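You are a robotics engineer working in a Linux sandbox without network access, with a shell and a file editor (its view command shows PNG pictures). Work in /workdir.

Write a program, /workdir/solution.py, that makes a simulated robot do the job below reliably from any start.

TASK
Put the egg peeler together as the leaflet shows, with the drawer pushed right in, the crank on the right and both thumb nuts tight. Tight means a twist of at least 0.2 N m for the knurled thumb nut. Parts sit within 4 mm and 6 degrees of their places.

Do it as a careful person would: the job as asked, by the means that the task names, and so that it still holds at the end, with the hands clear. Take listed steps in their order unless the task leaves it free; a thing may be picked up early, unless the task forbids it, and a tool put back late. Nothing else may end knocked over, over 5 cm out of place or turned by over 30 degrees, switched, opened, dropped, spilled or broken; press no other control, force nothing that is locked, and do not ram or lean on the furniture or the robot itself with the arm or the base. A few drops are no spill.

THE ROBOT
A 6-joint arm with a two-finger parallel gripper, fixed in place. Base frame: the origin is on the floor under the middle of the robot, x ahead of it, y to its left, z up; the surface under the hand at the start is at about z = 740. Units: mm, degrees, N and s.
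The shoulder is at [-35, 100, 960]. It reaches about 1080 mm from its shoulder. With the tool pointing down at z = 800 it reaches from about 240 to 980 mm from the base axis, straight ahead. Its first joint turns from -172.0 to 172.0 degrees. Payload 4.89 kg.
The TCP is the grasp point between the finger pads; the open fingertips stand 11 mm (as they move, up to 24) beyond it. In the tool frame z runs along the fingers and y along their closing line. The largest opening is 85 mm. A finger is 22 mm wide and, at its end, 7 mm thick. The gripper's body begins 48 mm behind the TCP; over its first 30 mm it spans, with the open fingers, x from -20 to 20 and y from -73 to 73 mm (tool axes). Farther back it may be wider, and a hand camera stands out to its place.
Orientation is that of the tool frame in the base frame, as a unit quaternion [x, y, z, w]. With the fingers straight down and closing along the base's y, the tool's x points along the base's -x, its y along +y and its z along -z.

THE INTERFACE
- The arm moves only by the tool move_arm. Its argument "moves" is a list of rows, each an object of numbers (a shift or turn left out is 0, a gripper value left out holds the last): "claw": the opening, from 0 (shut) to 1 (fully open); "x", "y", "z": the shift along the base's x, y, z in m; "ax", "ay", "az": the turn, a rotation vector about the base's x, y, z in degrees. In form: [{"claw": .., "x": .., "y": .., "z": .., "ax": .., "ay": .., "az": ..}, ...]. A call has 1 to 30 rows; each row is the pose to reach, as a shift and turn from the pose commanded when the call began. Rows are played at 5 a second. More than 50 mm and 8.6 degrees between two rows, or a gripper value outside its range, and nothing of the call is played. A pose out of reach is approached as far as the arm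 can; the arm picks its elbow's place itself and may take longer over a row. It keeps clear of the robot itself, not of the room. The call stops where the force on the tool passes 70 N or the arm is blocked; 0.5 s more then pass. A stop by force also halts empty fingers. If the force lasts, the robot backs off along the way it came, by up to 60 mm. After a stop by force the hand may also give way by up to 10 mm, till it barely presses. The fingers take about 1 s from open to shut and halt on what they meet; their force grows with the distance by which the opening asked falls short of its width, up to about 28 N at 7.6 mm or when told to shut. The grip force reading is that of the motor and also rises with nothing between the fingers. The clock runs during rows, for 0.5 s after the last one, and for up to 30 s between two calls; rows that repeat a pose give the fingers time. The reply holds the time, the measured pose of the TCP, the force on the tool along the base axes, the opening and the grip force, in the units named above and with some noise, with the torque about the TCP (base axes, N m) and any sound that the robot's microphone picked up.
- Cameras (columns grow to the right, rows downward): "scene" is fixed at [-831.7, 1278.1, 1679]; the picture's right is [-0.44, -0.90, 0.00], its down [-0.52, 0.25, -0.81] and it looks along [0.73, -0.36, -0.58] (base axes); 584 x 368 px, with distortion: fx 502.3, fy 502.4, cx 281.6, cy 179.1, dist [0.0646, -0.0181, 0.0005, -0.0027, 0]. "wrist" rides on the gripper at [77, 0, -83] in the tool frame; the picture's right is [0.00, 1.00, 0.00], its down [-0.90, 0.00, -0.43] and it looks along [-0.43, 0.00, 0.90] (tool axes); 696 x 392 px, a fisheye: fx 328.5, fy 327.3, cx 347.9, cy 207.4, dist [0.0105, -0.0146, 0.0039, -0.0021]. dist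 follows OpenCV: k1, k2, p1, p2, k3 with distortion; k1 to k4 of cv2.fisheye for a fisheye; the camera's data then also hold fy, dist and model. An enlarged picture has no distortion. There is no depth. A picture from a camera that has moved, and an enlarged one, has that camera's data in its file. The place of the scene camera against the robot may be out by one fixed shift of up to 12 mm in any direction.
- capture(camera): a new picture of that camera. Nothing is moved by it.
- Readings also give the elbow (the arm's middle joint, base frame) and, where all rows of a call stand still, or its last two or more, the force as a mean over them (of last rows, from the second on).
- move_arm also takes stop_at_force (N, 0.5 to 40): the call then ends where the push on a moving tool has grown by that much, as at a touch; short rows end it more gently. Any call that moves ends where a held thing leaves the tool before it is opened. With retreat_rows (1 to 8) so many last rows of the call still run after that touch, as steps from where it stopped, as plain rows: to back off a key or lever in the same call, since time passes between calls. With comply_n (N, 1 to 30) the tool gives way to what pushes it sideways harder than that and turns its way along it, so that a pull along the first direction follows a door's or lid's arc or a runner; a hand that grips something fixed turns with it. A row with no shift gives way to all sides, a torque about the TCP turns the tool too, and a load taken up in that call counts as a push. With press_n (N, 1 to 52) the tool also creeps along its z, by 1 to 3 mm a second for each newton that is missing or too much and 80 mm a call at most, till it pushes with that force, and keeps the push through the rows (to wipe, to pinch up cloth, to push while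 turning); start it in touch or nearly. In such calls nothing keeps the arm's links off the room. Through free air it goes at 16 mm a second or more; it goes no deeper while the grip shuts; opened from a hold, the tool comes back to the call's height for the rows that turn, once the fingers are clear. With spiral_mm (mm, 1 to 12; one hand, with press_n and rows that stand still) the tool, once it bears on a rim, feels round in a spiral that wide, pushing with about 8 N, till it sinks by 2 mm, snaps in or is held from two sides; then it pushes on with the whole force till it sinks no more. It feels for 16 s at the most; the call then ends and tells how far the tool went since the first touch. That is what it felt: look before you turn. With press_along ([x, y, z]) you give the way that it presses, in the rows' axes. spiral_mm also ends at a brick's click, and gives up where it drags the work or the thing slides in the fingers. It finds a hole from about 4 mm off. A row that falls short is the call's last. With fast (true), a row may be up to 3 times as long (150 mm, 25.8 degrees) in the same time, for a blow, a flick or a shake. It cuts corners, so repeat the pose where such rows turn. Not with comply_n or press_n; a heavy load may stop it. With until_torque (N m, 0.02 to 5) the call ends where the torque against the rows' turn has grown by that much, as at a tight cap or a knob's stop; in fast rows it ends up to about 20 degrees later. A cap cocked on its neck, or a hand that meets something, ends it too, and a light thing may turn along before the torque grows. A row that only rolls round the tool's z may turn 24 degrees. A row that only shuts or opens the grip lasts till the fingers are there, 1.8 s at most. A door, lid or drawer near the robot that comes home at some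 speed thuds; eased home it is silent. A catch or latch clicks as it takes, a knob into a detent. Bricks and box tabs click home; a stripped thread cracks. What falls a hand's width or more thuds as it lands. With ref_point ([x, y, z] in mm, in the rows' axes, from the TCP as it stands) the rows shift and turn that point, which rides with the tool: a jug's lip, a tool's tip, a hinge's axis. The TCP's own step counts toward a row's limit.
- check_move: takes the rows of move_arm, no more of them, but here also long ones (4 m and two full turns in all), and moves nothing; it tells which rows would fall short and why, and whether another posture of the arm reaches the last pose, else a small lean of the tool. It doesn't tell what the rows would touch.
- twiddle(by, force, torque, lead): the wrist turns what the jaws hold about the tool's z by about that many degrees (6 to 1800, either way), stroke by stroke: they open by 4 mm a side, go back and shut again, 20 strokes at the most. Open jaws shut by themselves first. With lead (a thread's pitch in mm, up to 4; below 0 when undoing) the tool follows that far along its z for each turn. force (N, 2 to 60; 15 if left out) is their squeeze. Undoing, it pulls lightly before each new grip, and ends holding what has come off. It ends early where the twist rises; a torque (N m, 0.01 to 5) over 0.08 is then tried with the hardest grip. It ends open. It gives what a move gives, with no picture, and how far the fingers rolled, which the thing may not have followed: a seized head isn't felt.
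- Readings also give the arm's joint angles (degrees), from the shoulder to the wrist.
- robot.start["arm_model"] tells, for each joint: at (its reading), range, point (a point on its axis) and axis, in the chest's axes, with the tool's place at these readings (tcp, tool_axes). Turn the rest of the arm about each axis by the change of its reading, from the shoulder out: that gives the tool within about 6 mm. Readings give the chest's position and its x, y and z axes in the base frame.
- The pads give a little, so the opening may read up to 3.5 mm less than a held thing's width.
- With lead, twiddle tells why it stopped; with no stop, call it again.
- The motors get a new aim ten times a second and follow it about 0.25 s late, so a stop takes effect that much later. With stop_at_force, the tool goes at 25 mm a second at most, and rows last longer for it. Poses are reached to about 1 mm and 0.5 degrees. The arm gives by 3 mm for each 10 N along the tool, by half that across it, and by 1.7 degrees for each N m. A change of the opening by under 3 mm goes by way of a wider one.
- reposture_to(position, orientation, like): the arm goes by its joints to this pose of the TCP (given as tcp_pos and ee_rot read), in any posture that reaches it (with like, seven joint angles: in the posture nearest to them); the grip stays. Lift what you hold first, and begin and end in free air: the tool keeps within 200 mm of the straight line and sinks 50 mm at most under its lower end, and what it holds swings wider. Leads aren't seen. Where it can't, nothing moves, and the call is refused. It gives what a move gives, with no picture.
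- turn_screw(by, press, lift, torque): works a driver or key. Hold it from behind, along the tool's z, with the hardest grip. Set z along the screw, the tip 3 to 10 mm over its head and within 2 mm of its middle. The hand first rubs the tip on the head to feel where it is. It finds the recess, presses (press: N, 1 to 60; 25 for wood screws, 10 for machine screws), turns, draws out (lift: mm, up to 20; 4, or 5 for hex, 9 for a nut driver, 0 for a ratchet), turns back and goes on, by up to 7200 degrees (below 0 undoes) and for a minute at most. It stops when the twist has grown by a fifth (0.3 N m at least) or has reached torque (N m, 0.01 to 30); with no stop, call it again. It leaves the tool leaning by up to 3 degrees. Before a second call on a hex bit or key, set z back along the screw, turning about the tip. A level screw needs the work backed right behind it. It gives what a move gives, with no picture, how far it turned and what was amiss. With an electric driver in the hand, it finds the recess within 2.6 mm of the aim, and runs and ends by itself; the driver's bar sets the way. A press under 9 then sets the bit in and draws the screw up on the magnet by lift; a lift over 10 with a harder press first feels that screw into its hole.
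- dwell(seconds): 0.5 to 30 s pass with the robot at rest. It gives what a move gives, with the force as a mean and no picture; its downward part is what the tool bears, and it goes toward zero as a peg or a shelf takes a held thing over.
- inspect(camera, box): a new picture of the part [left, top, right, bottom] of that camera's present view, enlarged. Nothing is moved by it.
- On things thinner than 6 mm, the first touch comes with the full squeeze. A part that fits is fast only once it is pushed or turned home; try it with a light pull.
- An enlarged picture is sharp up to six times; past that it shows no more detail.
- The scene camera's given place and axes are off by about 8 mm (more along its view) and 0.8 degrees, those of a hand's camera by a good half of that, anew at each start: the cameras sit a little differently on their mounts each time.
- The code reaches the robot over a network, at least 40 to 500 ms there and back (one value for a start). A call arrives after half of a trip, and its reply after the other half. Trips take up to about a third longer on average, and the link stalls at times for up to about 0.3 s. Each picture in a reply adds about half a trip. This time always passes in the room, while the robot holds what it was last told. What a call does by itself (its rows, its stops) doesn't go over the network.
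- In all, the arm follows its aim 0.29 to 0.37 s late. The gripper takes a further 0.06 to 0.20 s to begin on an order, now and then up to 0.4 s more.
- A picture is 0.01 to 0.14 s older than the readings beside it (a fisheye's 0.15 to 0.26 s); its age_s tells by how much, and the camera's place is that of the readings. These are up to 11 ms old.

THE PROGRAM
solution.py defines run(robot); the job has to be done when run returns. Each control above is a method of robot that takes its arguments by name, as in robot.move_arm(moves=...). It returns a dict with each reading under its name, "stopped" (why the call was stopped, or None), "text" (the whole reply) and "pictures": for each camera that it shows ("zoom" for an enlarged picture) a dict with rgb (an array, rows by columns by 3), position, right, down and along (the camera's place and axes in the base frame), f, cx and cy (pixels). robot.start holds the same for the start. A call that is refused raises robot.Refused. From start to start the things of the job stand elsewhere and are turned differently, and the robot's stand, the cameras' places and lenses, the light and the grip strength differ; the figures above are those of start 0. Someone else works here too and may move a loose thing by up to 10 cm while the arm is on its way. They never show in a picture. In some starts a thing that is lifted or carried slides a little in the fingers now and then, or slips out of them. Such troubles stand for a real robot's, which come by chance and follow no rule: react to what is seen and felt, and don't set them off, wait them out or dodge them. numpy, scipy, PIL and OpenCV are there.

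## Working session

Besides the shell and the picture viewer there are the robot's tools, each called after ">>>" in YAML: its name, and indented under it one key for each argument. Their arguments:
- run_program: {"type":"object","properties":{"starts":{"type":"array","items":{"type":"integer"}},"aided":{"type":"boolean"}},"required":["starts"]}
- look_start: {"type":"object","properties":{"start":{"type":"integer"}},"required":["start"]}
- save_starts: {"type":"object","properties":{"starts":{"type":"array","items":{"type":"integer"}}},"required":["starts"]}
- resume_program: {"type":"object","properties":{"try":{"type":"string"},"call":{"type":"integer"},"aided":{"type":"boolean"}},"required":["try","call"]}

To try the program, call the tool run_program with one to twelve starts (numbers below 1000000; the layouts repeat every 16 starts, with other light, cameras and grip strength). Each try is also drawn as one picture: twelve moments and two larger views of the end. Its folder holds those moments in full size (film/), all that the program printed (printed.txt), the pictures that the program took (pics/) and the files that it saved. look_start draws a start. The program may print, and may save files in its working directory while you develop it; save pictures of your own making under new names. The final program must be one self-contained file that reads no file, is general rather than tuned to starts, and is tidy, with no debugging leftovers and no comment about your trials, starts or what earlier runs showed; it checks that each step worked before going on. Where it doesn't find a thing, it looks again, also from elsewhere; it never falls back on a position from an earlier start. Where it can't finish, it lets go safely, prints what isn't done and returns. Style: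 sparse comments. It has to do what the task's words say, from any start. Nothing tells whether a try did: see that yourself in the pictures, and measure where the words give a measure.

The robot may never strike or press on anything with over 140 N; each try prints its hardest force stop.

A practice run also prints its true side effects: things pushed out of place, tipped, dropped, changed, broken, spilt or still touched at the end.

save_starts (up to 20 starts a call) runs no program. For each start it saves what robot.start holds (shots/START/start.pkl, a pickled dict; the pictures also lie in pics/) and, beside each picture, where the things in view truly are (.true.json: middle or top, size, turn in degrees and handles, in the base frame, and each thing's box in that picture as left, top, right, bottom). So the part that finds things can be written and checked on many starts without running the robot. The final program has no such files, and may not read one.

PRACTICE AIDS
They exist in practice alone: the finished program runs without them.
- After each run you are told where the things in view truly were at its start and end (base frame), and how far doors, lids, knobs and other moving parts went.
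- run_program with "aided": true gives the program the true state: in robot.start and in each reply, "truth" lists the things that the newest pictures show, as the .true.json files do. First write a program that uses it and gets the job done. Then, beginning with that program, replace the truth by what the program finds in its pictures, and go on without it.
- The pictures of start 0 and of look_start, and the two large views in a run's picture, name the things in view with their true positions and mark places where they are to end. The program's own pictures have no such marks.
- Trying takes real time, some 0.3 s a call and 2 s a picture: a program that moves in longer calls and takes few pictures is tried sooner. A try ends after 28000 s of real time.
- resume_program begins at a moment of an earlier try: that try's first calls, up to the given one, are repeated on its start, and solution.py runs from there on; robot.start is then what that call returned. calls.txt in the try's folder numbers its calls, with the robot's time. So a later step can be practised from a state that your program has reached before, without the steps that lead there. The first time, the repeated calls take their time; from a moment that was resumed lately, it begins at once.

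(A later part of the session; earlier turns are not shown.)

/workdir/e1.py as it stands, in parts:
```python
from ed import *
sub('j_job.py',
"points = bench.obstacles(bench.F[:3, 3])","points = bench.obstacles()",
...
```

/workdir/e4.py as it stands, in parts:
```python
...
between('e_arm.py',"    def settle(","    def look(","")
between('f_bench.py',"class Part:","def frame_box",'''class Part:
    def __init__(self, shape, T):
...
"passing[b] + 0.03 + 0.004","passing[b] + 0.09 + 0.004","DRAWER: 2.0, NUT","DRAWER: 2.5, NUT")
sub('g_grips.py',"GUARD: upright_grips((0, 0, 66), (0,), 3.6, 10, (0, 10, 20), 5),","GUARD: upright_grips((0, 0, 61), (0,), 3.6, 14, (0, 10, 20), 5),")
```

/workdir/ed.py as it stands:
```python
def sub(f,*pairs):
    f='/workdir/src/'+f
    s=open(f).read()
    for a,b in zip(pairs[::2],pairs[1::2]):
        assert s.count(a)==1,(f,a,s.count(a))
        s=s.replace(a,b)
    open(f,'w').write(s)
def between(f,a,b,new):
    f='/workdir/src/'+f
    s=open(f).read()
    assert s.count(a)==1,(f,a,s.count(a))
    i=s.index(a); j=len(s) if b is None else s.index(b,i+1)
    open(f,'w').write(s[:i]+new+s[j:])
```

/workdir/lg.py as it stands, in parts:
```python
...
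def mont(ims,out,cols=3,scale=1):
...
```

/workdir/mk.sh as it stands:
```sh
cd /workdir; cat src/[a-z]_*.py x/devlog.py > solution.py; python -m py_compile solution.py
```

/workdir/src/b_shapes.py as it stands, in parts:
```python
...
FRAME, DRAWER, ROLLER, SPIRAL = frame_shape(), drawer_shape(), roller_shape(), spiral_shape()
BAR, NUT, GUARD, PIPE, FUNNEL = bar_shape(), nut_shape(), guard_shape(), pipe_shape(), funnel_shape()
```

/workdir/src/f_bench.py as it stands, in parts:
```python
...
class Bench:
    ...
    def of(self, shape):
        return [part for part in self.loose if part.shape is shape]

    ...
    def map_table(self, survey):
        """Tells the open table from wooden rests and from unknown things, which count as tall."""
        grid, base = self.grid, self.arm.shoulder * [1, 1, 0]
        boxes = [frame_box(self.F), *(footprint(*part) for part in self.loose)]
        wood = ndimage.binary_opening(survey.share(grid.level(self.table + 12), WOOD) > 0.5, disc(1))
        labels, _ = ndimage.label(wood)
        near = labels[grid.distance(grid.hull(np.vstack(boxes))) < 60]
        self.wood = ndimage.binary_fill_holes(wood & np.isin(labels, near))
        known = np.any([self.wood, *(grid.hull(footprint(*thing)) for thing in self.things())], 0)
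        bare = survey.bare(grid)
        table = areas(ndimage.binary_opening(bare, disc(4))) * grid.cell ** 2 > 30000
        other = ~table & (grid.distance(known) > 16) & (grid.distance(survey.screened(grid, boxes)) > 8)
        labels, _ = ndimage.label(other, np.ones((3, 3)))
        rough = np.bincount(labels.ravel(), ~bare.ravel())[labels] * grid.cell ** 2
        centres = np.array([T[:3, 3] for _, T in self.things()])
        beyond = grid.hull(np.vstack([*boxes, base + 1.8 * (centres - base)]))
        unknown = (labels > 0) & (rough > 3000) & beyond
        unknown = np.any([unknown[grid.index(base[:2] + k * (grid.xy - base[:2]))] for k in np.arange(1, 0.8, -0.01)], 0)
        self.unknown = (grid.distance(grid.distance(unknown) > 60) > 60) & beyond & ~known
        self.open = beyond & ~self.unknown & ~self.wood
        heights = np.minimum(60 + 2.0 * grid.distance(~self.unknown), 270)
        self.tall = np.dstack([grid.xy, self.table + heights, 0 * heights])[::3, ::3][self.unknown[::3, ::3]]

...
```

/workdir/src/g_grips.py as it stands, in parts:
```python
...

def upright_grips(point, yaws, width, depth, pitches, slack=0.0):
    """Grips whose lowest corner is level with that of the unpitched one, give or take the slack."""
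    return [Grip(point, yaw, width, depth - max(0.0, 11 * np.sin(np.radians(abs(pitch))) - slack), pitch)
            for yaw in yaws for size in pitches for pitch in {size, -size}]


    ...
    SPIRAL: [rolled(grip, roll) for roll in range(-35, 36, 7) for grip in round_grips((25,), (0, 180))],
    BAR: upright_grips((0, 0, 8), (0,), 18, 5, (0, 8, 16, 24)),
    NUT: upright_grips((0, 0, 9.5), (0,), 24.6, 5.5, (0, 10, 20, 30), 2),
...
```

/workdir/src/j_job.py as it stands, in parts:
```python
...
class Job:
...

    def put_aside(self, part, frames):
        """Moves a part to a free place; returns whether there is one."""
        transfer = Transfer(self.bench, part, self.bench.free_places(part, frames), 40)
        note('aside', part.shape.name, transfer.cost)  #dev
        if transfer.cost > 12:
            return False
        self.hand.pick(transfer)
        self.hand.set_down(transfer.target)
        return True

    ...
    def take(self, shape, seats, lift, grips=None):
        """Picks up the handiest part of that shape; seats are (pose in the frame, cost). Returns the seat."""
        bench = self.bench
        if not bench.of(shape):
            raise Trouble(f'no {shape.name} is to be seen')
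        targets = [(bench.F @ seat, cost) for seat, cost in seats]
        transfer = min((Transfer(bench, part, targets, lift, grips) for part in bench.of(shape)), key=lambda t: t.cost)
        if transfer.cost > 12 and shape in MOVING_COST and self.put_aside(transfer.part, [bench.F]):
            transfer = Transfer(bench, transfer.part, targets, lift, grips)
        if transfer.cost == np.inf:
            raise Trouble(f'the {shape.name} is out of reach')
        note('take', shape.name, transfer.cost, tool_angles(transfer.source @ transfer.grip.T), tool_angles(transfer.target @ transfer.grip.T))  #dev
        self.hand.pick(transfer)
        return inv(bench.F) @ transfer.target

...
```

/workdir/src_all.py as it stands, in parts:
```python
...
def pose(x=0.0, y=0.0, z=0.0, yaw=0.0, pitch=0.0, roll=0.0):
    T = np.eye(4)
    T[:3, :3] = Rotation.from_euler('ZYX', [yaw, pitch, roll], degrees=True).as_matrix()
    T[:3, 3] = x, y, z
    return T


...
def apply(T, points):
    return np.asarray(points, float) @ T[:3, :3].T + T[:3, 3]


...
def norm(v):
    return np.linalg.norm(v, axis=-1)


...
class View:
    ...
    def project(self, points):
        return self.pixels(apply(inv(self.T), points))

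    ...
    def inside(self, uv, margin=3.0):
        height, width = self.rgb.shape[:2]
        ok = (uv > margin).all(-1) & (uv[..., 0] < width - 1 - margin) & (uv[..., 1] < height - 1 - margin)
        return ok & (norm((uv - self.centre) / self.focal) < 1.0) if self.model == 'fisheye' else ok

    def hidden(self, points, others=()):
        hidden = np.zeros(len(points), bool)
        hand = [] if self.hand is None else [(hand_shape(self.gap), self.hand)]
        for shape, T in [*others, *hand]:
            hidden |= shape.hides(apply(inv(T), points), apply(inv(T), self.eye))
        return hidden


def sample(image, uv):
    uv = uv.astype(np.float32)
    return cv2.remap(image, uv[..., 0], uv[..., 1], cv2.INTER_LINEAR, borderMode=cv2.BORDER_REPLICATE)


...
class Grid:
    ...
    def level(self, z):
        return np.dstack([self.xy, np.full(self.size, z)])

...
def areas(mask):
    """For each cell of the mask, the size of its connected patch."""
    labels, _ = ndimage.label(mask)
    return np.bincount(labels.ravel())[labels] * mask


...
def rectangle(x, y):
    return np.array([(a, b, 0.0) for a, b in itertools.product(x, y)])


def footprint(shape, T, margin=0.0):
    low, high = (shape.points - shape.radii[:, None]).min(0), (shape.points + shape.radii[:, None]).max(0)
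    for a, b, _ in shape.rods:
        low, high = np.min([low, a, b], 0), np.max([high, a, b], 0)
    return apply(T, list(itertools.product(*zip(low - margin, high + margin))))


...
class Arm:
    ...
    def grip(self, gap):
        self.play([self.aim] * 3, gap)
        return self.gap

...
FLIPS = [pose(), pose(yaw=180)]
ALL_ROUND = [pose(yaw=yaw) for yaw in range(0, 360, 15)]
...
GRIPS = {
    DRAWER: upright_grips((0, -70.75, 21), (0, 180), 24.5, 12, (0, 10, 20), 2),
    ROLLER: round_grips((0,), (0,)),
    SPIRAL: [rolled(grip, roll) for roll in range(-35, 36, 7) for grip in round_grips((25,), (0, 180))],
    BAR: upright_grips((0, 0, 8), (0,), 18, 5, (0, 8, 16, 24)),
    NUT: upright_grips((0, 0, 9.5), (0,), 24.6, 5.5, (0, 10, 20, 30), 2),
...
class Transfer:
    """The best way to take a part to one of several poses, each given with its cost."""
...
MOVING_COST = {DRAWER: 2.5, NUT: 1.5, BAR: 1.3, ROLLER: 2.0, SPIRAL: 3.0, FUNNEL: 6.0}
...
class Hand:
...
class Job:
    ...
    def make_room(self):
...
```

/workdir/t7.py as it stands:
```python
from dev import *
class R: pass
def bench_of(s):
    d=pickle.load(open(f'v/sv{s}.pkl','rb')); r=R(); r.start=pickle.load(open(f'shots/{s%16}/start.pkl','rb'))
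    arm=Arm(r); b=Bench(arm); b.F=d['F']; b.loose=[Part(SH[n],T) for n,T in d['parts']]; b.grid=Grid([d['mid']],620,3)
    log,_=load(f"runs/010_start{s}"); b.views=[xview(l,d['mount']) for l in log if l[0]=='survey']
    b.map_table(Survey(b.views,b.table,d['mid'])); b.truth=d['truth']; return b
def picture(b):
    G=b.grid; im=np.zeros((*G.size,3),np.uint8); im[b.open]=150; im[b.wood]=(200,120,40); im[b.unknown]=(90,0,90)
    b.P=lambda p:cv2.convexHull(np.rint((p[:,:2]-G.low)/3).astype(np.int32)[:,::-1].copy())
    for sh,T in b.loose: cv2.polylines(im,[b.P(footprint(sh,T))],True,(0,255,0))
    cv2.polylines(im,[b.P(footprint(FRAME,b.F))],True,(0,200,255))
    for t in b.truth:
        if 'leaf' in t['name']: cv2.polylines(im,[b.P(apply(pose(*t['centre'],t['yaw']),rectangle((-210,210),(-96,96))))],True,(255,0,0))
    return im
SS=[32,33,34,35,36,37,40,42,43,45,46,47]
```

View /workdir/v/a.png

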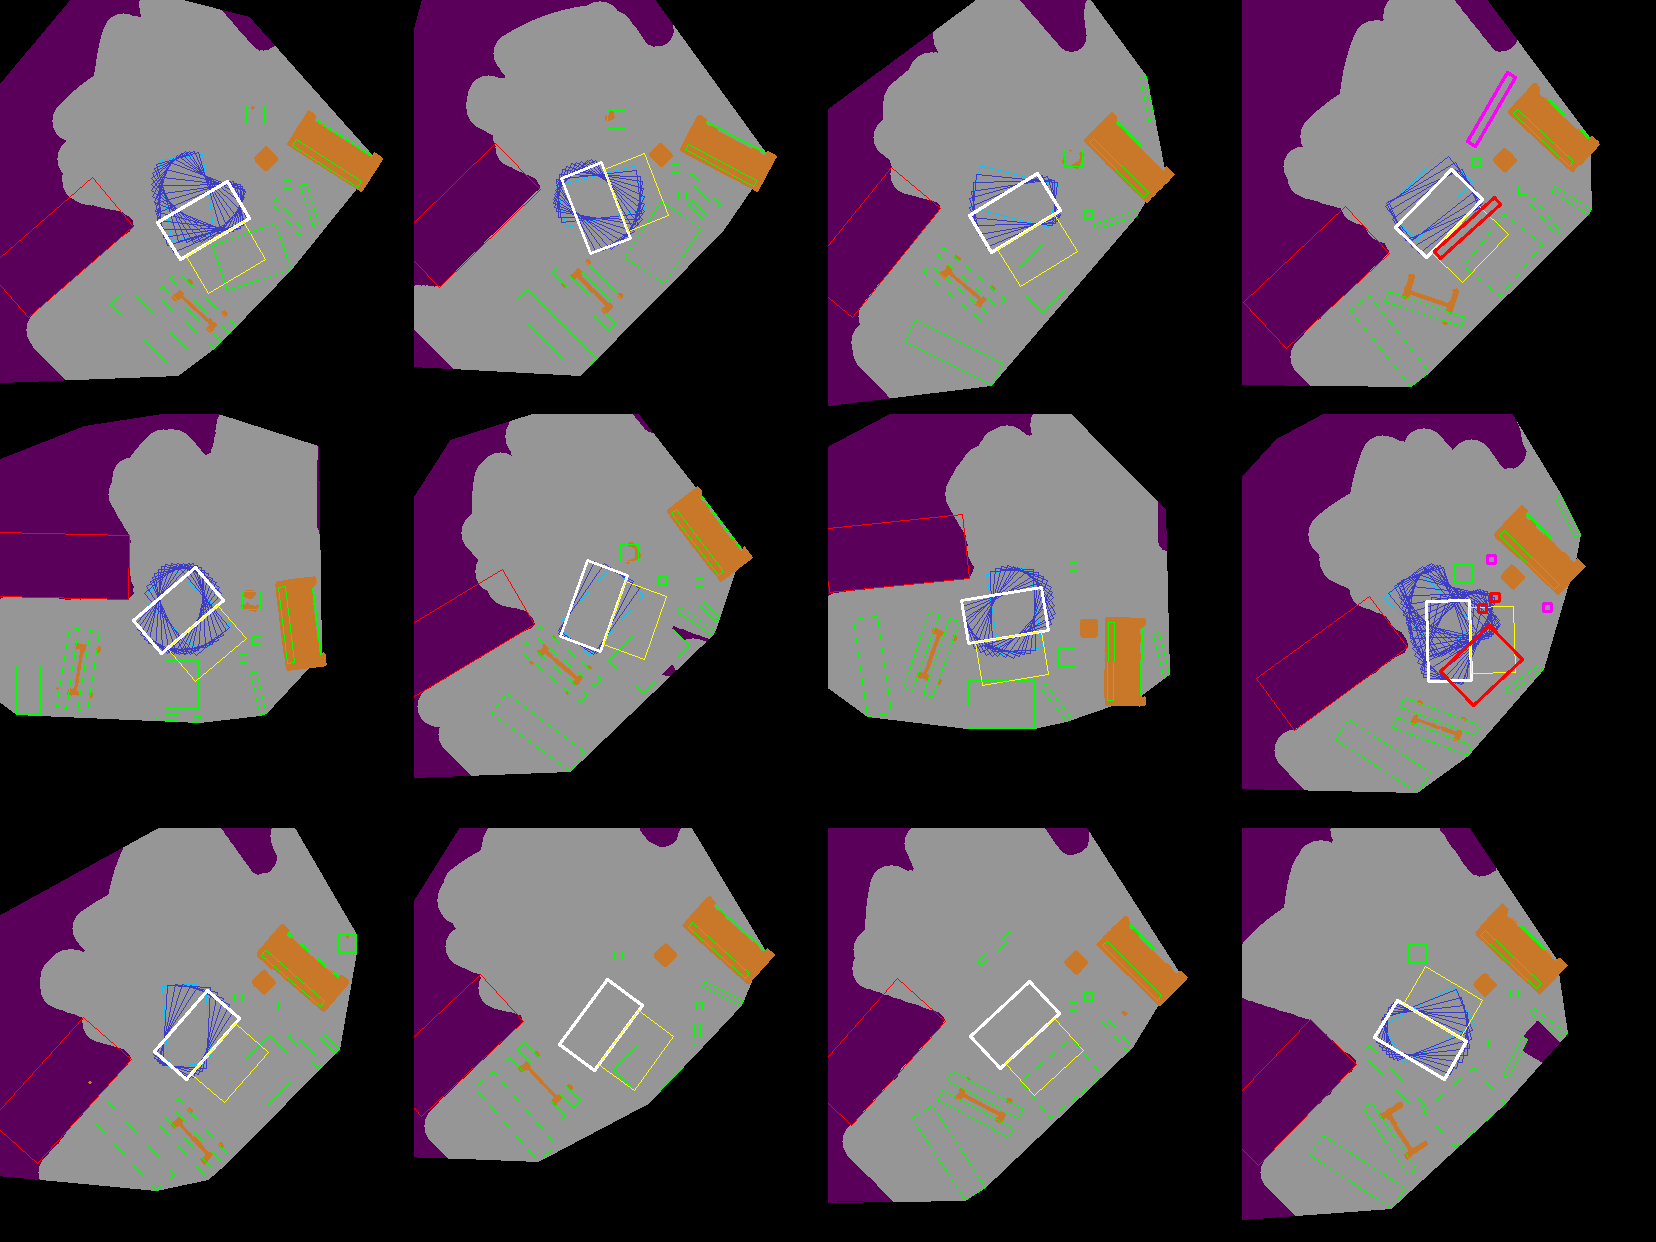

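```bash
cd /workdir; python - <<'EOF'
from ed import *
sub('f_bench.py',"        unknown = (labels > 0) & (rough > 3000) & beyond\n","        unknown = areas((labels > 0) & (rough > 3000) & beyond) * grid.cell ** 2 > 3000\n")
EOF
cat > t8.py <<'EOF'
from t7 import *
import multiprocessing as mp
def one(s):
    b=bench_of(s); im=picture(b); rng=np.random.default_rng(s); o=[f'{s} {s%16}']
    job=Job.__new__(Job); job.arm,job.bench,job.hand=b.arm,b,Hand(b); b.calibrated=True
    def go(*T,**k):
        if k.get('step')==8:
            job.n=len(T)-1
    b.arm.go=go; b.arm.travel=b.arm.move=lambda *a,**k:None
    def follow(F):
        b.F=F@pose(*rng.normal(0,2,2),0,rng.normal(0,1.5)); o.append(f'turn{job.n}'); cv2.polylines(im,[b.P(footprint(FRAME,b.F))],True,(60,60,200)); return True
    b.follow_frame=follow
    def pick(t): job.p=t.part; cv2.polylines(im,[b.P(footprint(*t.part))],True,(255,0,0),2); o.append(f'{t.part.shape.name}({t.cost:.1f})')
    def down(P): job.p.T=P; cv2.polylines(im,[b.P(footprint(*job.p))],True,(255,0,255),2)
    job.hand.pick=pick; job.hand.set_down=down
    globals()['note']=lambda *a,**k: o.append(f'[{a[1]:.1f} {len(a[2])}]') if a[0]=='plan' else None
    import dev; dev.note=note
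    try: job.make_room()
    except Trouble as e: o.append(str(e))
    F=b.F
    cv2.polylines(im,[b.P(footprint(FRAME,F))],True,(255,255,255),2); cv2.polylines(im,[b.P(apply(F,rectangle((-100,100),(-196,-65))))],True,(255,255,0))
    o.append('|')
    for shape,seats,lift,g in ((DRAWER,[pose(0,-130,11)],60,None),(ROLLER,[pose(0,16.5,85)@f for f in FLIPS],70,None),(SPIRAL,[pose(0,39,112,roll=r) for r in range(-30,211,10)],50,None),(BAR,[pose(112,0,125,y) for y in (90,-90)],50,None),(BAR,[pose(-112,0,125,y) for y in (90,-90)],50,None),(NUT,[pose(-112,-55,146)@t for t in ALL_ROUND],30,GRIPS[NUT][:1]),(NUT,[pose(112,-55,146)@t for t in ALL_ROUND],30,GRIPS[NUT][:1]),(GUARD,[pose(0,-40,96)@t for t in FLIPS],80,None),(PIPE,[pose(0,0,125)@t for t in FLIPS],50,None),(FUNNEL,[pose(0,0,198)@t for t in ALL_ROUND],35,None)):
        t=min((Transfer(b,p,[(b.F@s,0) for s in seats],lift,g) for p in b.of(shape)),key=lambda t:t.cost)
        o.append(f'{shape.name[-3:]} {t.cost:.1f}'+(f'/{t.grip.pitch}' if t.cost<1e9 and t.grip.pitch else ''))
        if shape in (DRAWER,BAR,NUT,SPIRAL,GUARD): b.loose.remove(t.part)
        if shape is ROLLER: b.loose=[p for p in b.loose if p.shape is not ROLLER]
    return ' '.join(o),im[::-1,::-1]
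if __name__=='__main__':
    with mp.Pool(2) as P: r=P.map(one,[int(a) for a in sys.argv[1:]] or SS)
    for o,_ in r: print(o)
    mont([i for _,i in r],'v/a.png',4)
EOF
python t8.py
```

```text
32 0 [2.7 15] turn10 [1.7 5] turn5 [0.2 0] | wer 0.2 ler 0.2 ral 1.2 bar 0.4 bar 0.5 nut 0.2 nut 0.3 ard 0.1 ipe 0.1 nel 0.0
33 1 [2.3 11] turn10 [1.4 1] turn1 [0.3 0] | wer 0.2 ler 0.1 ral 0.5 bar 0.9/8 bar 0.5 nut 0.2 nut 0.2 ard 0.1 ipe 0.1 nel 0.5/8
34 2 [1.6 6] turn6 [0.0 0] | wer 0.3 ler 0.2 ral 1.7/8 bar 0.4 bar 0.5 nut 0.2 nut 0.2 ard 0.1 ipe 0.1 nel 0.0
35 3 [5.1 6] rubber roller(1.5) [3.1 6] turn3 [1.9 6] turn6 [0.2 0] | wer 0.3 ler 0.2 ral 1.2/8 bar 0.4 bar 0.4 nut 0.2 nut 0.3 ard 0.1 ipe 0.1 nel 1.0/16
36 4 [2.2 13] turn10 [1.3 3] turn3 [0.0 0] | wer 1.2 ler 0.2 ral 5.5/16 bar 0.4 bar 0.5 nut 0.2 nut 0.2 ard 0.1 ipe 0.1 nel 0.0
37 5 [2.1 3] turn3 [2.8 2] turn1 [1.7 1] turn1 [0.5 0] | wer 0.3 ler 0.2 ral 1.4/8 bar 0.4 bar 0.4 nut 0.3 nut 0.3 ard 0.1 ipe 0.1 nel 0.1
40 8 [2.3 12] turn10 [1.4 2] turn2 [0.2 0] | wer 0.2 ler 0.2 ral 1.9/8 bar 0.5 bar 10.5/24 nut 0.3 nut 8.1 ard 0.1 ipe 0.1 nel 0.0
42 10 [10.8 26] [13.1 13] water funnel(0.7) [7.1 13] thumb nut(1.3) [5.6 13] thumb nut(2.9) [4.1 13] turn2 [2.6 12] turn10 [1.5 1] turn1 [0.3 0] | wer 0.3 ler 0.1 ral 1.2 bar 0.5 bar 1.0/8 nut 0.2 nut 0.3 ard 0.1 ipe 0.1 nel 0.0
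43 11 [2.1 6] turn6 [0.4 0] | wer 0.3 ler 0.2 ral 1.1 bar 0.4 bar 0.4 nut 0.3 nut 60.1 ard 0.1 ipe 0.1 nel 0.0
45 13 [0.1 0] | wer 0.2 ler 0.2 ral 1.2/8 bar 0.5 bar 0.5 nut 0.2 nut 0.3 ard 0.1 ipe 0.1 nel 0.0
46 14 [0.3 0] | wer 0.2 ler 0.2 ral 0.7 bar 0.5 bar 1.9/24 nut 0.3 nut 4.3 ard 0.1 ipe 0.1 nel 0.0
47 15 [1.8 8] turn8 [0.0 0] | wer 0.2 ler 0.1 ral 0.4 bar 0.5 bar 0.6 nut 0.2 nut 0.3 ard 0.0 ipe 0.2 nel 0.0
```

```bash
cd /workdir; python t8.py 42 40 43 46 >/dev/null; python - <<'EOF'
from t7 import *
import cv2
ims=[]
for s in (42,40,43,46):
    b=bench_of(s); pts=Grid([b.F[:3,3]+[30,-130,0]],420,2).level(b.table); tot=1e-6; acc=0
    for v in b.views:
        uv=v.project(pts); w=v.inside(uv)*(400/norm(pts-v.eye))**24*(~v.hidden(pts.reshape(-1,3)).reshape(pts.shape[:2]))
        acc=acc+sample(v.rgb.astype(np.float32),uv)*w[...,None]; tot=tot+w+1e-12
    ims.append((acc/(tot-1e-6)[...,None]).astype(np.uint8)[::-1,::-1])
mont(ims,'v/b.png',4)
a,b=cv2.imread('v/a.png'),cv2.imread('v/b.png'); cv2.imwrite('v/a.png',np.vstack([a,cv2.resize(b,(a.shape[1],a.shape[0]))]))
EOF
```

```text
(no output)
```

View /workdir/v/a.png

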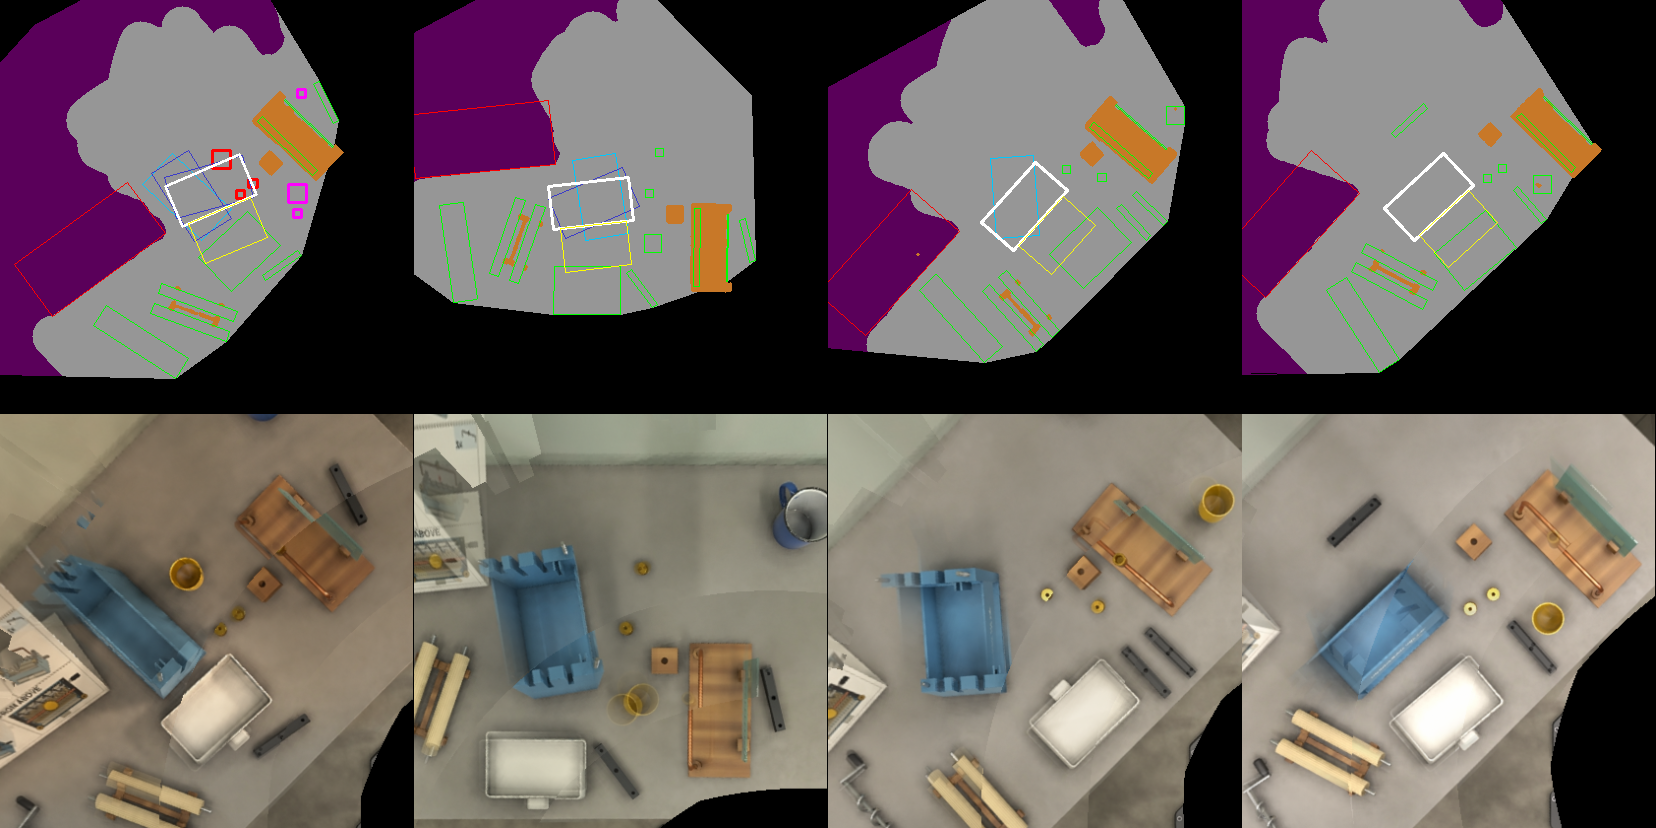

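```bash
cd /workdir; python - <<'EOF'
from ed import *
sub('g_grips.py',"def upright_grips(point, yaws, width, depth, pitches, slack=0.0):","def upright_grips(point, yaws, width, depth, pitches, slack=0.0, cost=0.0):",
"- slack), pitch)\n","- slack), pitch, cost=cost)\n",
"    BAR: upright_grips((0, 0, 8), (0,), 18, 5, (0, 8, 16, 24)),","    BAR: [grip for x in (0, -20, 20, -36, 36) for grip in upright_grips((x, 0, 8), (0,), 18, 5, (0, 8, 16, 24), 0, abs(x) / 40)],")
sub('j_job.py','''    def put_aside(self, part, frames):''','''    def put_aside(self, part, frames, limit=12.0):''',"        if transfer.cost > 12:\n","        if transfer.cost > limit:\n",
"if transfer.cost > 12 and shape in MOVING_COST and self.put_aside(transfer.part, [bench.F]):","if transfer.cost > 4 and shape in MOVING_COST and self.put_aside(transfer.part, [bench.F], min(transfer.cost - 2.5, 12)):")
EOF
python t8.py 40 46; sh mk.sh
```

```text
40 8 [2.3 12] turn10 [1.4 2] turn2 [0.2 0] | wer 0.2 ler 0.2 ral 1.9/8 bar 0.5 bar 3.3/8 nut 0.3 nut 8.1 ard 0.1 ipe 0.1 nel 0.0
46 14 [0.3 0] | wer 0.2 ler 0.2 ral 0.7 bar 0.5 bar 1.4/8 nut 0.3 nut 4.3 ard 0.1 ipe 0.1 nel 0.0
```

>>> run_program:
  starts: [64,65,66,67,68,70,71,72,73,74,75,79]
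  aided: true

```text
start 64: the program ran to its end; ended at 999 s after 310 calls; force stops 0; side effects: none; picture: runs/015_start64/film.png
truly, at the start (base frame, mm): egg peeler frame middle [332.0, 825.0, 817.0], turned -172.0 degrees; shell drawer middle [150.0, 631.0, 757.0], turned -71.0 degrees; rubber roller middle [-31.0, 820.0, 761.0], turned 47.0 degrees; rubber roller middle [16.0, 776.0, 761.0], turned 47.0 degrees; feed spiral with crank middle [-72.0, 925.0, 752.0], turned 44.0 degrees; bearing bar middle [273.0, 522.0, 748.0], turned -50.0 degrees; bearing bar middle [307.0, 456.0, 748.0], turned 107.0 degrees; copper spray pipe middle [432.0, 404.0, 790.0], turned 57.0 degrees; water funnel middle [578.0, 619.0, 773.0], turned 8.0 degrees; splash guard middle [510.0, 355.0, 783.0], turned 57.0 degrees; knurled thumb nut middle [368.0, 619.0, 747.0], turned 16.0 degrees; knurled thumb nut middle [369.0, 522.0, 747.0], turned -46.0 degrees; roller rest middle [-7.0, 798.0, 749.0], turned -43.0 degrees
truly, at the end (base frame, mm): egg peeler frame middle [261.0, 785.0, 817.0], turned -52.0 degrees; shell drawer middle [251.0, 779.0, 765.0], turned -52.0 degrees; rubber roller middle [273.0, 796.0, 825.0], turned 128.0 degrees; rubber roller middle [247.0, 775.0, 825.0], turned 128.0 degrees; feed spiral with crank middle [303.0, 788.0, 833.0], turned -52.0 degrees; bearing bar middle [192.0, 874.0, 873.0], turned -52.0 degrees; bearing bar middle [330.0, 698.0, 873.0], turned 128.0 degrees; copper spray pipe middle [261.0, 786.0, 910.0], turned 128.0 degrees; water funnel middle [260.0, 786.0, 971.0], turned 31.0 degrees; splash guard middle [230.0, 761.0, 873.0], turned 128.0 degrees; knurled thumb nut middle [287.0,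 663.0, 888.0], turned -16.0 degrees; knurled thumb nut middle [148.0, 839.0, 888.0], turned -74.0 degrees
The egg peeler is put together.

start 65: the program ran to its end; ended at 551 s after 214 calls; force stops 0; side effects: none; picture: runs/015_start65/film.png
truly, at the start (base frame, mm): egg peeler frame middle [427.0, 731.0, 817.0], turned 104.0 degrees; shell drawer middle [288.0, 546.0, 757.0], turned -33.0 degrees; rubber roller middle [124.0, 780.0, 761.0], turned 44.0 degrees; rubber roller middle [168.0, 734.0, 761.0], turned 44.0 degrees; feed spiral with crank middle [19.0, 872.0, 752.0], turned 45.0 degrees; bearing bar middle [364.0, 417.0, 748.0], turned -46.0 degrees; bearing bar middle [443.0, 423.0, 748.0], turned -47.0 degrees; copper spray pipe middle [521.0, 370.0, 790.0], turned 62.0 degrees; water funnel middle [659.0, 685.0, 773.0], turned 140.0 degrees; splash guard middle [602.0, 326.0, 783.0], turned 62.0 degrees; knurled thumb nut middle [431.0, 486.0, 747.0], turned -26.0 degrees; knurled thumb nut middle [512.0, 508.0, 747.0], turned -164.0 degrees; drying stand middle [561.0, 349.0, 752.0], turned -28.0 degrees; funnel block middle [552.0, 551.0, 750.0], turned -45.0 degrees
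truly, at the end (base frame, mm): egg peeler frame middle [393.0, 749.0, 817.0], turned 21.0 degrees; shell drawer middle [398.0, 739.0, 765.0], turned 21.0 degrees; rubber roller middle [387.0, 764.0, 825.0], turned 21.0 degrees; rubber roller middle [400.0, 733.0, 825.0], turned 21.0 degrees; feed spiral with crank middle [-51.0, 946.0, 752.0], turned 41.0 degrees; bearing bar middle [364.0, 417.0, 748.0], turned -46.0 degrees; bearing bar middle [443.0, 423.0, 748.0], turned -47.0 degrees; copper spray pipe middle [521.0, 370.0, 790.0], turned 62.0 degrees; water funnel middle [659.0, 685.0, 773.0], turned 140.0 degrees; splash guard middle [602.0, 326.0, 783.0], turned 62.0 degrees; knurled thumb nut middle [431.0, 486.0, 747.0], turned -26.0 degrees; knurled thumb nut middle [512.0, 508.0, 747.0], turned -164.0 degrees; roller rest middle [145.0, 758.0, 749.0], turned -46.0 degrees; funnel block middle [552.0, 551.0, 750.0], turned -45.0 degrees; leaflet middle [371.0, 1131.0, 873.0], turned -46.0 degrees
feed spiral: it slipped out of the fingers
feed spiral: the feed spiral is out of reach
feed spiral: the feed spiral is out of reach
feed spiral: the feed spiral is out of reach
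Not done: feed spiral, left bar, right bar, left nut, right nut, splash guard, spray pipe, funnel

start 66: the program ran to its end; ended at 1333 s after 467 calls; force stops 0; side effects: none; picture: runs/015_start66/film.png
truly, at the start (base frame, mm): egg peeler frame middle [338.0, 764.0, 817.0], turned -104.0 degrees; shell drawer middle [109.0, 663.0, 757.0], turned 136.0 degrees; rubber roller middle [46.0, 937.0, 761.0], turned 50.0 degrees; rubber roller middle [94.0, 895.0, 761.0], turned 50.0 degrees; feed spiral with crank middle [-129.0, 946.0, 752.0], turned 64.0 degrees; bearing bar middle [266.0, 463.0, 748.0], turned -162.0 degrees; bearing bar middle [631.0, 365.0, 748.0], turned -78.0 degrees; copper spray pipe middle [424.0, 452.0, 790.0], turned 45.0 degrees; water funnel middle [453.0, 589.0, 778.0], turned -21.0 degrees; splash guard middle [489.0, 387.0, 783.0], turned 45.0 degrees; knurled thumb nut middle [283.0, 544.0, 747.0], turned 68.0 degrees; knurled thumb nut middle [366.0, 577.0, 747.0], turned -70.0 degrees
truly, at the end (base frame, mm): egg peeler frame middle [289.0, 765.0, 817.0], turned -59.0 degrees; shell drawer middle [280.0, 760.0, 765.0], turned -59.0 degrees; rubber roller middle [303.0, 774.0, 825.0], turned 121.0 degrees; rubber roller middle [274.0, 757.0, 825.0], turned 121.0 degrees; feed spiral with crank middle [331.0, 762.0, 833.0], turned -59.0 degrees; bearing bar middle [346.0, 669.0, 873.0], turned 121.0 degrees; bearing bar middle [233.0, 862.0, 873.0], turned -60.0 degrees; copper spray pipe middle [283.0, 765.0, 918.0], turned -63.0 degrees; water funnel middle [453.0, 589.0, 778.0], turned -21.0 degrees; splash guard middle [253.0, 747.0, 873.0], turned 120.0 degrees; knurled thumb nut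 middle [299.0, 640.0, 888.0], turned 10.0 degrees; knurled thumb nut middle [185.0, 833.0, 888.0], turned -111.0 degrees; roller rest middle [70.0, 916.0, 749.0], turned -40.0 degrees
spray pipe: the spray pipe does not go in
spray pipe: the spray pipe does not sit in its place
spray pipe: no spray pipe is to be seen
Not done: spray pipe, funnel

start 67: the program ran to its end; ended at 1002 s after 327 calls; force stops 0; side effects: none; picture: runs/015_start67/film.png
truly, at the start (base frame, mm): egg peeler frame middle [406.0, 815.0, 817.0], turned -44.0 degrees; shell drawer middle [231.0, 594.0, 757.0], turned -39.0 degrees; rubber roller middle [68.0, 828.0, 761.0], turned 72.0 degrees; rubber roller middle [313.0, 699.0, 755.0], turned 132.0 degrees; feed spiral with crank middle [-28.0, 930.0, 752.0], turned 38.0 degrees; bearing bar middle [348.0, 468.0, 748.0], turned 129.0 degrees; bearing bar middle [394.0, 388.0, 748.0], turned -31.0 degrees; copper spray pipe middle [583.0, 471.0, 790.0], turned 47.0 degrees; water funnel middle [592.0, 809.0, 773.0], turned 142.0 degrees; splash guard middle [651.0, 409.0, 783.0], turned 47.0 degrees; knurled thumb nut middle [509.0, 672.0, 747.0], turned 21.0 degrees; knurled thumb nut middle [426.0, 533.0, 747.0], turned -36.0 degrees
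truly, at the end (base frame, mm): egg peeler frame middle [327.0, 761.0, 817.0], turned -29.0 degrees; shell drawer middle [321.0, 752.0, 765.0], turned -29.0 degrees; rubber roller middle [318.0, 747.0, 825.0], turned 151.0 degrees; rubber roller middle [335.0, 777.0, 825.0], turned -29.0 degrees; feed spiral with crank middle [365.0, 779.0, 833.0], turned -29.0 degrees; bearing bar middle [229.0, 817.0, 873.0], turned 151.0 degrees; bearing bar middle [424.0, 706.0, 873.0], turned -29.0 degrees; copper spray pipe middle [327.0, 761.0, 909.0], turned 151.0 degrees; water funnel middle [327.0, 761.0, 971.0], turned 158.0 degrees; splash guard middle [307.0, 727.0, 873.0], turned 151.0 degrees; knurled thumb nut middle [398.0, 659.0, 888.0], turned -20.0 degrees; knurled thumb nut middle [202.0, 768.0, 888.0], turned -45.0 degrees
The egg peeler is put together.

start 68: the program ran to its end; ended at 1058 s after 353 calls; force stops 0; side effects: none; picture: runs/015_start68/film.png
truly, at the start (base frame, mm): egg peeler frame middle [748.0, 383.0, 817.0], turned 48.0 degrees; shell drawer middle [527.0, 450.0, 757.0], turned -90.0 degrees; rubber roller middle [575.0, 742.0, 761.0], turned -9.0 degrees; rubber roller middle [565.0, 678.0, 761.0], turned -9.0 degrees; feed spiral with crank middle [579.0, 857.0, 752.0], turned 0.0 degrees; bearing bar middle [426.0, 409.0, 748.0], turned -4.0 degrees; bearing bar middle [499.0, 169.0, 748.0], turned -76.0 degrees; copper spray pipe middle [704.0, 85.0, 790.0], turned 7.0 degrees; water funnel middle [777.0, 191.0, 778.0], turned -103.0 degrees; splash guard middle [715.0, -6.0, 783.0], turned 7.0 degrees; knurled thumb nut middle [605.0, 214.0, 747.0], turned -18.0 degrees; knurled thumb nut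 middle [657.0, 174.0, 747.0], turned 84.0 degrees; drying stand middle [710.0, 40.0, 752.0], turned -83.0 degrees; funnel block middle [777.0, 191.0, 750.0], turned -103.0 degrees
truly, at the end (base frame, mm): egg peeler frame middle [748.0, 407.0, 817.0], turned -49.0 degrees; shell drawer middle [740.0, 400.0, 765.0], turned -49.0 degrees; rubber roller middle [761.0, 416.0, 825.0], turned -49.0 degrees; rubber roller middle [736.0, 395.0, 825.0], turned -49.0 degrees; feed spiral with crank middle [796.0, 416.0, 833.0], turned -49.0 degrees; bearing bar middle [676.0, 492.0, 873.0], turned -49.0 degrees; bearing bar middle [822.0, 322.0, 873.0], turned -49.0 degrees; copper spray pipe middle [749.0, 407.0, 909.0], turned 131.0 degrees; water funnel middle [749.0, 407.0, 971.0], turned -107.0 degrees; splash guard middle [718.0, 382.0, 873.0], turned -49.0 degrees; knurled thumb nut middle [780.0, 286.0, 888.0], turned -18.0 degrees; knurled thumb nut middle [633.0, 456.0, 888.0], turned 92.0 degrees
left bar: the fingers missed the bearing bar
The egg peeler is put together.

start 70: the program ran to its end; ended at 937 s after 301 calls; force stops 0; side effects: none; picture: runs/015_start70/film.png
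truly, at the start (base frame, mm): egg peeler frame middle [332.0, 728.0, 817.0], turned -89.0 degrees; shell drawer middle [48.0, 613.0, 757.0], turned 138.0 degrees; rubber roller middle [-54.0, 811.0, 761.0], turned 42.0 degrees; rubber roller middle [-11.0, 763.0, 761.0], turned 42.0 degrees; feed spiral with crank middle [-115.0, 912.0, 752.0], turned 33.0 degrees; bearing bar middle [237.0, 523.0, 748.0], turned -59.0 degrees; bearing bar middle [265.0, 419.0, 748.0], turned -36.0 degrees; copper spray pipe middle [449.0, 409.0, 790.0], turned 49.0 degrees; water funnel middle [440.0, 517.0, 778.0], turned -24.0 degrees; splash guard middle [519.0, 350.0, 783.0], turned 49.0 degrees; knurled thumb nut middle [320.0, 497.0, 747.0], turned -38.0 degrees; knurled thumb nut middle [386.0, 434.0, 747.0], turned -64.0 degrees; roller rest middle [-32.0, 787.0, 749.0], turned -48.0 degrees; funnel block middle [440.0, 517.0, 750.0], turned -24.0 degrees
truly, at the end (base frame, mm): egg peeler frame middle [332.0, 728.0, 817.0], turned -89.0 degrees; shell drawer middle [321.0, 729.0, 765.0], turned -89.0 degrees; rubber roller middle [349.0, 729.0, 825.0], turned 91.0 degrees; rubber roller middle [316.0, 728.0, 825.0], turned 91.0 degrees; feed spiral with crank middle [367.0, 708.0, 833.0], turned -89.0 degrees; bearing bar middle [335.0, 617.0, 873.0], turned -89.0 degrees; bearing bar middle [331.0, 841.0, 873.0], turned -89.0 degrees; copper spray pipe middle [332.0, 729.0, 909.0], turned 91.0 degrees; water funnel middle [333.0, 729.0, 971.0], turned -12.0 degrees; splash guard middle [293.0, 725.0, 873.0], turned 91.0 degrees; knurled thumb nut middle [275.0, 840.0, 888.0], turned -48.0 degrees; knurled thumb nut middle [279.0, 616.0, 888.0], turned -135.0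 degrees
The egg peeler is put together.

start 71: the program ran to its end; ended at 1104 s after 352 calls; force stops 0; side effects: none; picture: runs/015_start71/film.png
truly, at the start (base frame, mm): egg peeler frame middle [301.0, 719.0, 817.0], turned -47.0 degrees; shell drawer middle [144.0, 581.0, 757.0], turned 24.0 degrees; rubber roller middle [7.0, 787.0, 761.0], turned 56.0 degrees; rubber roller middle [59.0, 751.0, 761.0], turned 56.0 degrees; feed spiral with crank middle [-98.0, 948.0, 752.0], turned 46.0 degrees; bearing bar middle [220.0, 440.0, 748.0], turned -64.0 degrees; bearing bar middle [296.0, 402.0, 748.0], turned -21.0 degrees; copper spray pipe middle [414.0, 371.0, 790.0], turned 52.0 degrees; water funnel middle [431.0, 580.0, 778.0], turned -37.0 degrees; splash guard middle [487.0, 314.0, 783.0], turned 52.0 degrees; knurled thumb nut middle [373.0, 515.0, 747.0], turned -108.0 degrees; roller rest middle [33.0, 769.0, 749.0], turned -34.0 degrees
truly, at the end (base frame, mm): egg peeler frame middle [299.0, 723.0, 817.0], turned -32.0 degrees; shell drawer middle [292.0, 714.0, 765.0], turned -32.0 degrees; rubber roller middle [308.0, 736.0, 825.0], turned 148.0 degrees; rubber roller middle [289.0, 709.0, 825.0], turned 148.0 degrees; feed spiral with crank middle [341.0, 744.0, 833.0], turned -32.0 degrees; bearing bar middle [394.0, 663.0, 873.0], turned -32.0 degrees; bearing bar middle [205.0, 784.0, 873.0], turned -33.0 degrees; copper spray pipe middle [299.0, 723.0, 909.0], turned 148.0 degrees; water funnel middle [299.0, 723.0, 971.0], turned -129.0 degrees; splash guard middle [277.0, 690.0, 873.0], turned 148.0 degrees; knurled thumb nut middle [175.0, 737.0, 888.0], turned -114.0 degrees; knurled thumb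 nut middle [364.0, 617.0, 888.0], turned 3.0 degrees
right bar: the fingers missed the bearing bar
The egg peeler is put together.

start 72: the program ran to its end; ended at 1040 s after 327 calls; force stops 0; side effects: none; picture: runs/015_start72/film.png
truly, at the start (base frame, mm): egg peeler frame middle [733.0, 422.0, 817.0], turned 9.0 degrees; shell drawer middle [452.0, 462.0, 757.0], turned -90.0 degrees; rubber roller middle [613.0, 703.0, 761.0], turned -19.0 degrees; rubber roller middle [592.0, 643.0, 761.0], turned -19.0 degrees; feed spiral with crank middle [566.0, 850.0, 752.0], turned 8.0 degrees; bearing bar middle [457.0, 299.0, 748.0], turned 127.0 degrees; bearing bar middle [602.0, -15.0, 748.0], turned -76.0 degrees; copper spray pipe middle [581.0, 135.0, 790.0], turned -1.0 degrees; water funnel middle [594.0, 266.0, 773.0], turned 7.0 degrees; splash guard middle [580.0, 43.0, 783.0], turned -1.0 degrees; knurled thumb nut middle [744.0, 277.0, 747.0], turned 57.0 degrees; knurled thumb nut middle [867.0, 246.0, 747.0], turned -117.0 degrees; drying stand middle [581.0, 90.0, 752.0], turned -91.0 degrees; funnel block middle [680.0, 200.0, 750.0], turned -90.0 degrees
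truly, at the end (base frame, mm): egg peeler frame middle [719.0, 448.0, 817.0], turned -80.0 degrees; shell drawer middle [708.0, 447.0, 765.0], turned -80.0 degrees; rubber roller middle [735.0, 452.0, 825.0], turned 100.0 degrees; rubber roller middle [702.0, 447.0, 825.0], turned 100.0 degrees; feed spiral with crank middle [757.0, 432.0, 833.0], turned -80.0 degrees; bearing bar middle [701.0, 559.0, 873.0], turned 100.0 degrees; bearing bar middle [738.0, 338.0, 873.0], turned -81.0 degrees; copper spray pipe middle [719.0, 449.0, 909.0], turned -80.0 degrees; water funnel middle [719.0, 448.0, 971.0], turned 11.0 degrees; splash guard middle [680.0, 442.0, 873.0], turned 100.0 degrees; knurled thumb nut middle [684.0, 329.0, 888.0], turned -30.0 degrees; knurled thumb nut middle [646.0, 549.0, 888.0], turned -152.0 degrees
The egg peeler is put together.

start 73: the program ran to its end; ended at 1053 s after 350 calls; force stops 0; side effects: none; picture: runs/015_start73/film.png
truly, at the start (base frame, mm): egg peeler frame middle [315.0, 767.0, 817.0], turned -58.0 degrees; shell drawer middle [178.0, 632.0, 757.0], turned -51.0 degrees; rubber roller middle [64.0, 884.0, 761.0], turned 51.0 degrees; rubber roller middle [114.0, 844.0, 761.0], turned 51.0 degrees; feed spiral with crank middle [-57.0, 949.0, 752.0], turned 62.0 degrees; bearing bar middle [340.0, 447.0, 748.0], turned -40.0 degrees; bearing bar middle [411.0, 416.0, 748.0], turned -52.0 degrees; copper spray pipe middle [559.0, 477.0, 790.0], turned 42.0 degrees; water funnel middle [452.0, 639.0, 773.0], turned -26.0 degrees; splash guard middle [621.0, 409.0, 783.0], turned 42.0 degrees; knurled thumb nut middle [353.0, 544.0, 747.0], turned -125.0 degrees; knurled thumb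 nut middle [416.0, 532.0, 747.0], turned -80.0 degrees; drying stand middle [589.0, 444.0, 752.0], turned -48.0 degrees; funnel block middle [516.0, 587.0, 750.0], turned -45.0 degrees
truly, at the end (base frame, mm): egg peeler frame middle [289.0, 753.0, 817.0], turned -51.0 degrees; shell drawer middle [280.0, 747.0, 765.0], turned -51.0 degrees; rubber roller middle [275.0, 743.0, 825.0], turned 129.0 degrees; rubber roller middle [302.0, 764.0, 825.0], turned 129.0 degrees; feed spiral with crank middle [336.0, 759.0, 833.0], turned -51.0 degrees; bearing bar middle [218.0, 839.0, 873.0], turned -51.0 degrees; bearing bar middle [360.0, 666.0, 873.0], turned -50.0 degrees; copper spray pipe middle [289.0, 753.0, 910.0], turned 129.0 degrees; water funnel middle [288.0, 754.0, 971.0], turned -122.0 degrees; splash guard middle [258.0, 728.0, 873.0], turned 129.0 degrees; knurled thumb nut middle [317.0, 631.0, 888.0], turned -156.0 degrees; knurled thumb nut middle [175.0, 805.0, 888.0], turned -111.0 degrees
left bar: the fingers met something above the bearing bar
The egg peeler is put together.

start 74: the program ran to its end; ended at 1122 s after 377 calls; force stops 0; side effects: none; picture: runs/015_start74/film.png
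truly, at the start (base frame, mm): egg peeler frame middle [450.0, 803.0, 817.0], turned -134.0 degrees; shell drawer middle [287.0, 645.0, 757.0], turned -47.0 degrees; rubber roller middle [73.0, 793.0, 761.0], turned 70.0 degrees; rubber roller middle [133.0, 770.0, 761.0], turned 70.0 degrees; feed spiral with crank middle [15.0, 941.0, 752.0], turned 57.0 degrees; bearing bar middle [245.0, 519.0, 748.0], turned 35.0 degrees; bearing bar middle [733.0, 385.0, 748.0], turned -63.0 degrees; copper spray pipe middle [603.0, 501.0, 790.0], turned 46.0 degrees; water funnel middle [563.0, 700.0, 773.0], turned 52.0 degrees; splash guard middle [669.0, 437.0, 783.0], turned 46.0 degrees; knurled thumb nut middle [490.0, 605.0, 747.0], turned 179.0 degrees; knurled thumb nut middle [458.0, 642.0, 747.0], turned 59.0 degrees
truly, at the end (base frame, mm): egg peeler frame middle [461.0, 734.0, 817.0], turned -59.0 degrees; shell drawer middle [451.0, 728.0, 765.0], turned -59.0 degrees; rubber roller middle [475.0, 741.0, 825.0], turned 121.0 degrees; rubber roller middle [447.0, 725.0, 825.0], turned 121.0 degrees; feed spiral with crank middle [503.0, 730.0, 833.0], turned -59.0 degrees; bearing bar middle [518.0, 638.0, 873.0], turned -59.0 degrees; bearing bar middle [403.0, 830.0, 873.0], turned -59.0 degrees; copper spray pipe middle [460.0, 734.0, 910.0], turned 121.0 degrees; water funnel middle [460.0, 734.0, 971.0], turned 27.0 degrees; splash guard middle [426.0, 712.0, 873.0], turned 121.0 degrees; knurled thumb nut middle [472.0, 609.0, 888.0], turned 114.0 degrees; knurled thumb nut middle [355.0, 801.0, 888.0], turned -31.0 degrees
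The egg peeler is put together.

start 75: the program ran to its end; ended at 1292 s after 423 calls; force stops 0; side effects: ep guard is still touched; picture: runs/015_start75/film.png
truly, at the start (base frame, mm): egg peeler frame middle [424.0, 782.0, 817.0], turned 4.0 degrees; shell drawer middle [270.0, 556.0, 757.0], turned 134.0 degrees; rubber roller middle [60.0, 788.0, 761.0], turned 42.0 degrees; rubber roller middle [103.0, 740.0, 761.0], turned 42.0 degrees; feed spiral with crank middle [59.0, 945.0, 752.0], turned 42.0 degrees; bearing bar middle [349.0, 426.0, 748.0], turned -47.0 degrees; bearing bar middle [389.0, 377.0, 748.0], turned -44.0 degrees; copper spray pipe middle [563.0, 464.0, 790.0], turned 49.0 degrees; water funnel middle [667.0, 301.0, 773.0], turned -65.0 degrees; splash guard middle [633.0, 404.0, 783.0], turned 49.0 degrees; knurled thumb nut middle [483.0, 521.0, 747.0], turned -101.0 degrees; knurled thumb nut middle [506.0, 627.0, 747.0], turned -12.0 degrees
truly, at the end (base frame, mm): egg peeler frame middle [399.0, 750.0, 817.0], turned -41.0 degrees; shell drawer middle [391.0, 742.0, 765.0], turned -41.0 degrees; rubber roller middle [409.0, 762.0, 825.0], turned 139.0 degrees; rubber roller middle [387.0, 738.0, 825.0], turned 139.0 degrees; feed spiral with crank middle [440.0, 759.0, 833.0], turned -41.0 degrees; bearing bar middle [314.0, 824.0, 873.0], turned -41.0 degrees; bearing bar middle [483.0, 677.0, 873.0], turned -41.0 degrees; copper spray pipe middle [563.0, 462.0, 790.0], turned 49.0 degrees; water funnel middle [667.0, 301.0, 773.0], turned -65.0 degrees; splash guard middle [626.0, 395.0, 934.0], turned 49.0 degrees; knurled thumb nut middle [278.0, 783.0, 888.0], turned -120.0 degrees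; knurled thumb nut middle [447.0, 635.0, 888.0], turned -141.0 degrees; drying stand middle [596.0, 432.0, 752.0], turned -41.0 degrees; funnel block middle [552.0, 551.0, 750.0], turned -45.0 degrees; blue tea mug middle [926.0, 573.0, 780.0], turned 75.0 degrees
drawer: it slipped out of the fingers
splash guard: the splash guard does not go in
splash guard: the splash guard cannot be set down
splash guard: the splash guard cannot be set down
splash guard: the splash guard cannot be set down
the splash guard cannot be set down
Not done: splash guard, spray pipe, funnel

start 79: the program ran to its end; ended at 1202 s after 317 calls; force stops 0; side effects: none; picture: runs/015_start79/film.png
truly, at the start (base frame, mm): egg peeler frame middle [361.0, 650.0, 817.0], turned 119.0 degrees; shell drawer middle [114.0, 543.0, 757.0], turned -49.0 degrees; rubber roller middle [18.0, 767.0, 761.0], turned 33.0 degrees; rubber roller middle [200.0, 758.0, 755.0], turned -137.0 degrees; feed spiral with crank middle [-82.0, 864.0, 752.0], turned 57.0 degrees; bearing bar middle [264.0, 390.0, 748.0], turned -117.0 degrees; bearing bar middle [367.0, 291.0, 748.0], turned 143.0 degrees; copper spray pipe middle [558.0, 404.0, 790.0], turned 47.0 degrees; water funnel middle [576.0, 685.0, 773.0], turned 81.0 degrees; splash guard middle [624.0, 341.0, 783.0], turned 47.0 degrees; knurled thumb nut middle [305.0, 458.0, 747.0], turned -85.0 degrees; knurled thumb nut middle [455.0, 394.0, 747.0], turned -20.0 degrees; roller rest middle [36.0, 740.0, 749.0], turned -57.0 degrees
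truly, at the end (base frame, mm): egg peeler frame middle [300.0, 680.0, 817.0], turned 45.0 degrees; shell drawer middle [309.0, 674.0, 765.0], turned 45.0 degrees; rubber roller middle [312.0, 668.0, 825.0], turned 45.0 degrees; rubber roller middle [289.0, 692.0, 825.0], turned -135.0 degrees; feed spiral with crank middle [294.0, 722.0, 833.0], turned 45.0 degrees; bearing bar middle [379.0, 760.0, 873.0], turned 45.0 degrees; bearing bar middle [221.0, 602.0, 873.0], turned -135.0 degrees; copper spray pipe middle [300.0, 681.0, 909.0], turned -135.0 degrees; water funnel middle [300.0, 681.0, 971.0], turned 96.0 degrees; splash guard middle [329.0, 653.0, 873.0], turned 45.0 degrees; knurled thumb nut middle [260.0, 562.0, 888.0], turned -93.0 degrees; knurled thumb nut middle [418.0, 721.0, 888.0], turned 11.0 degrees
The egg peeler is put together.
```

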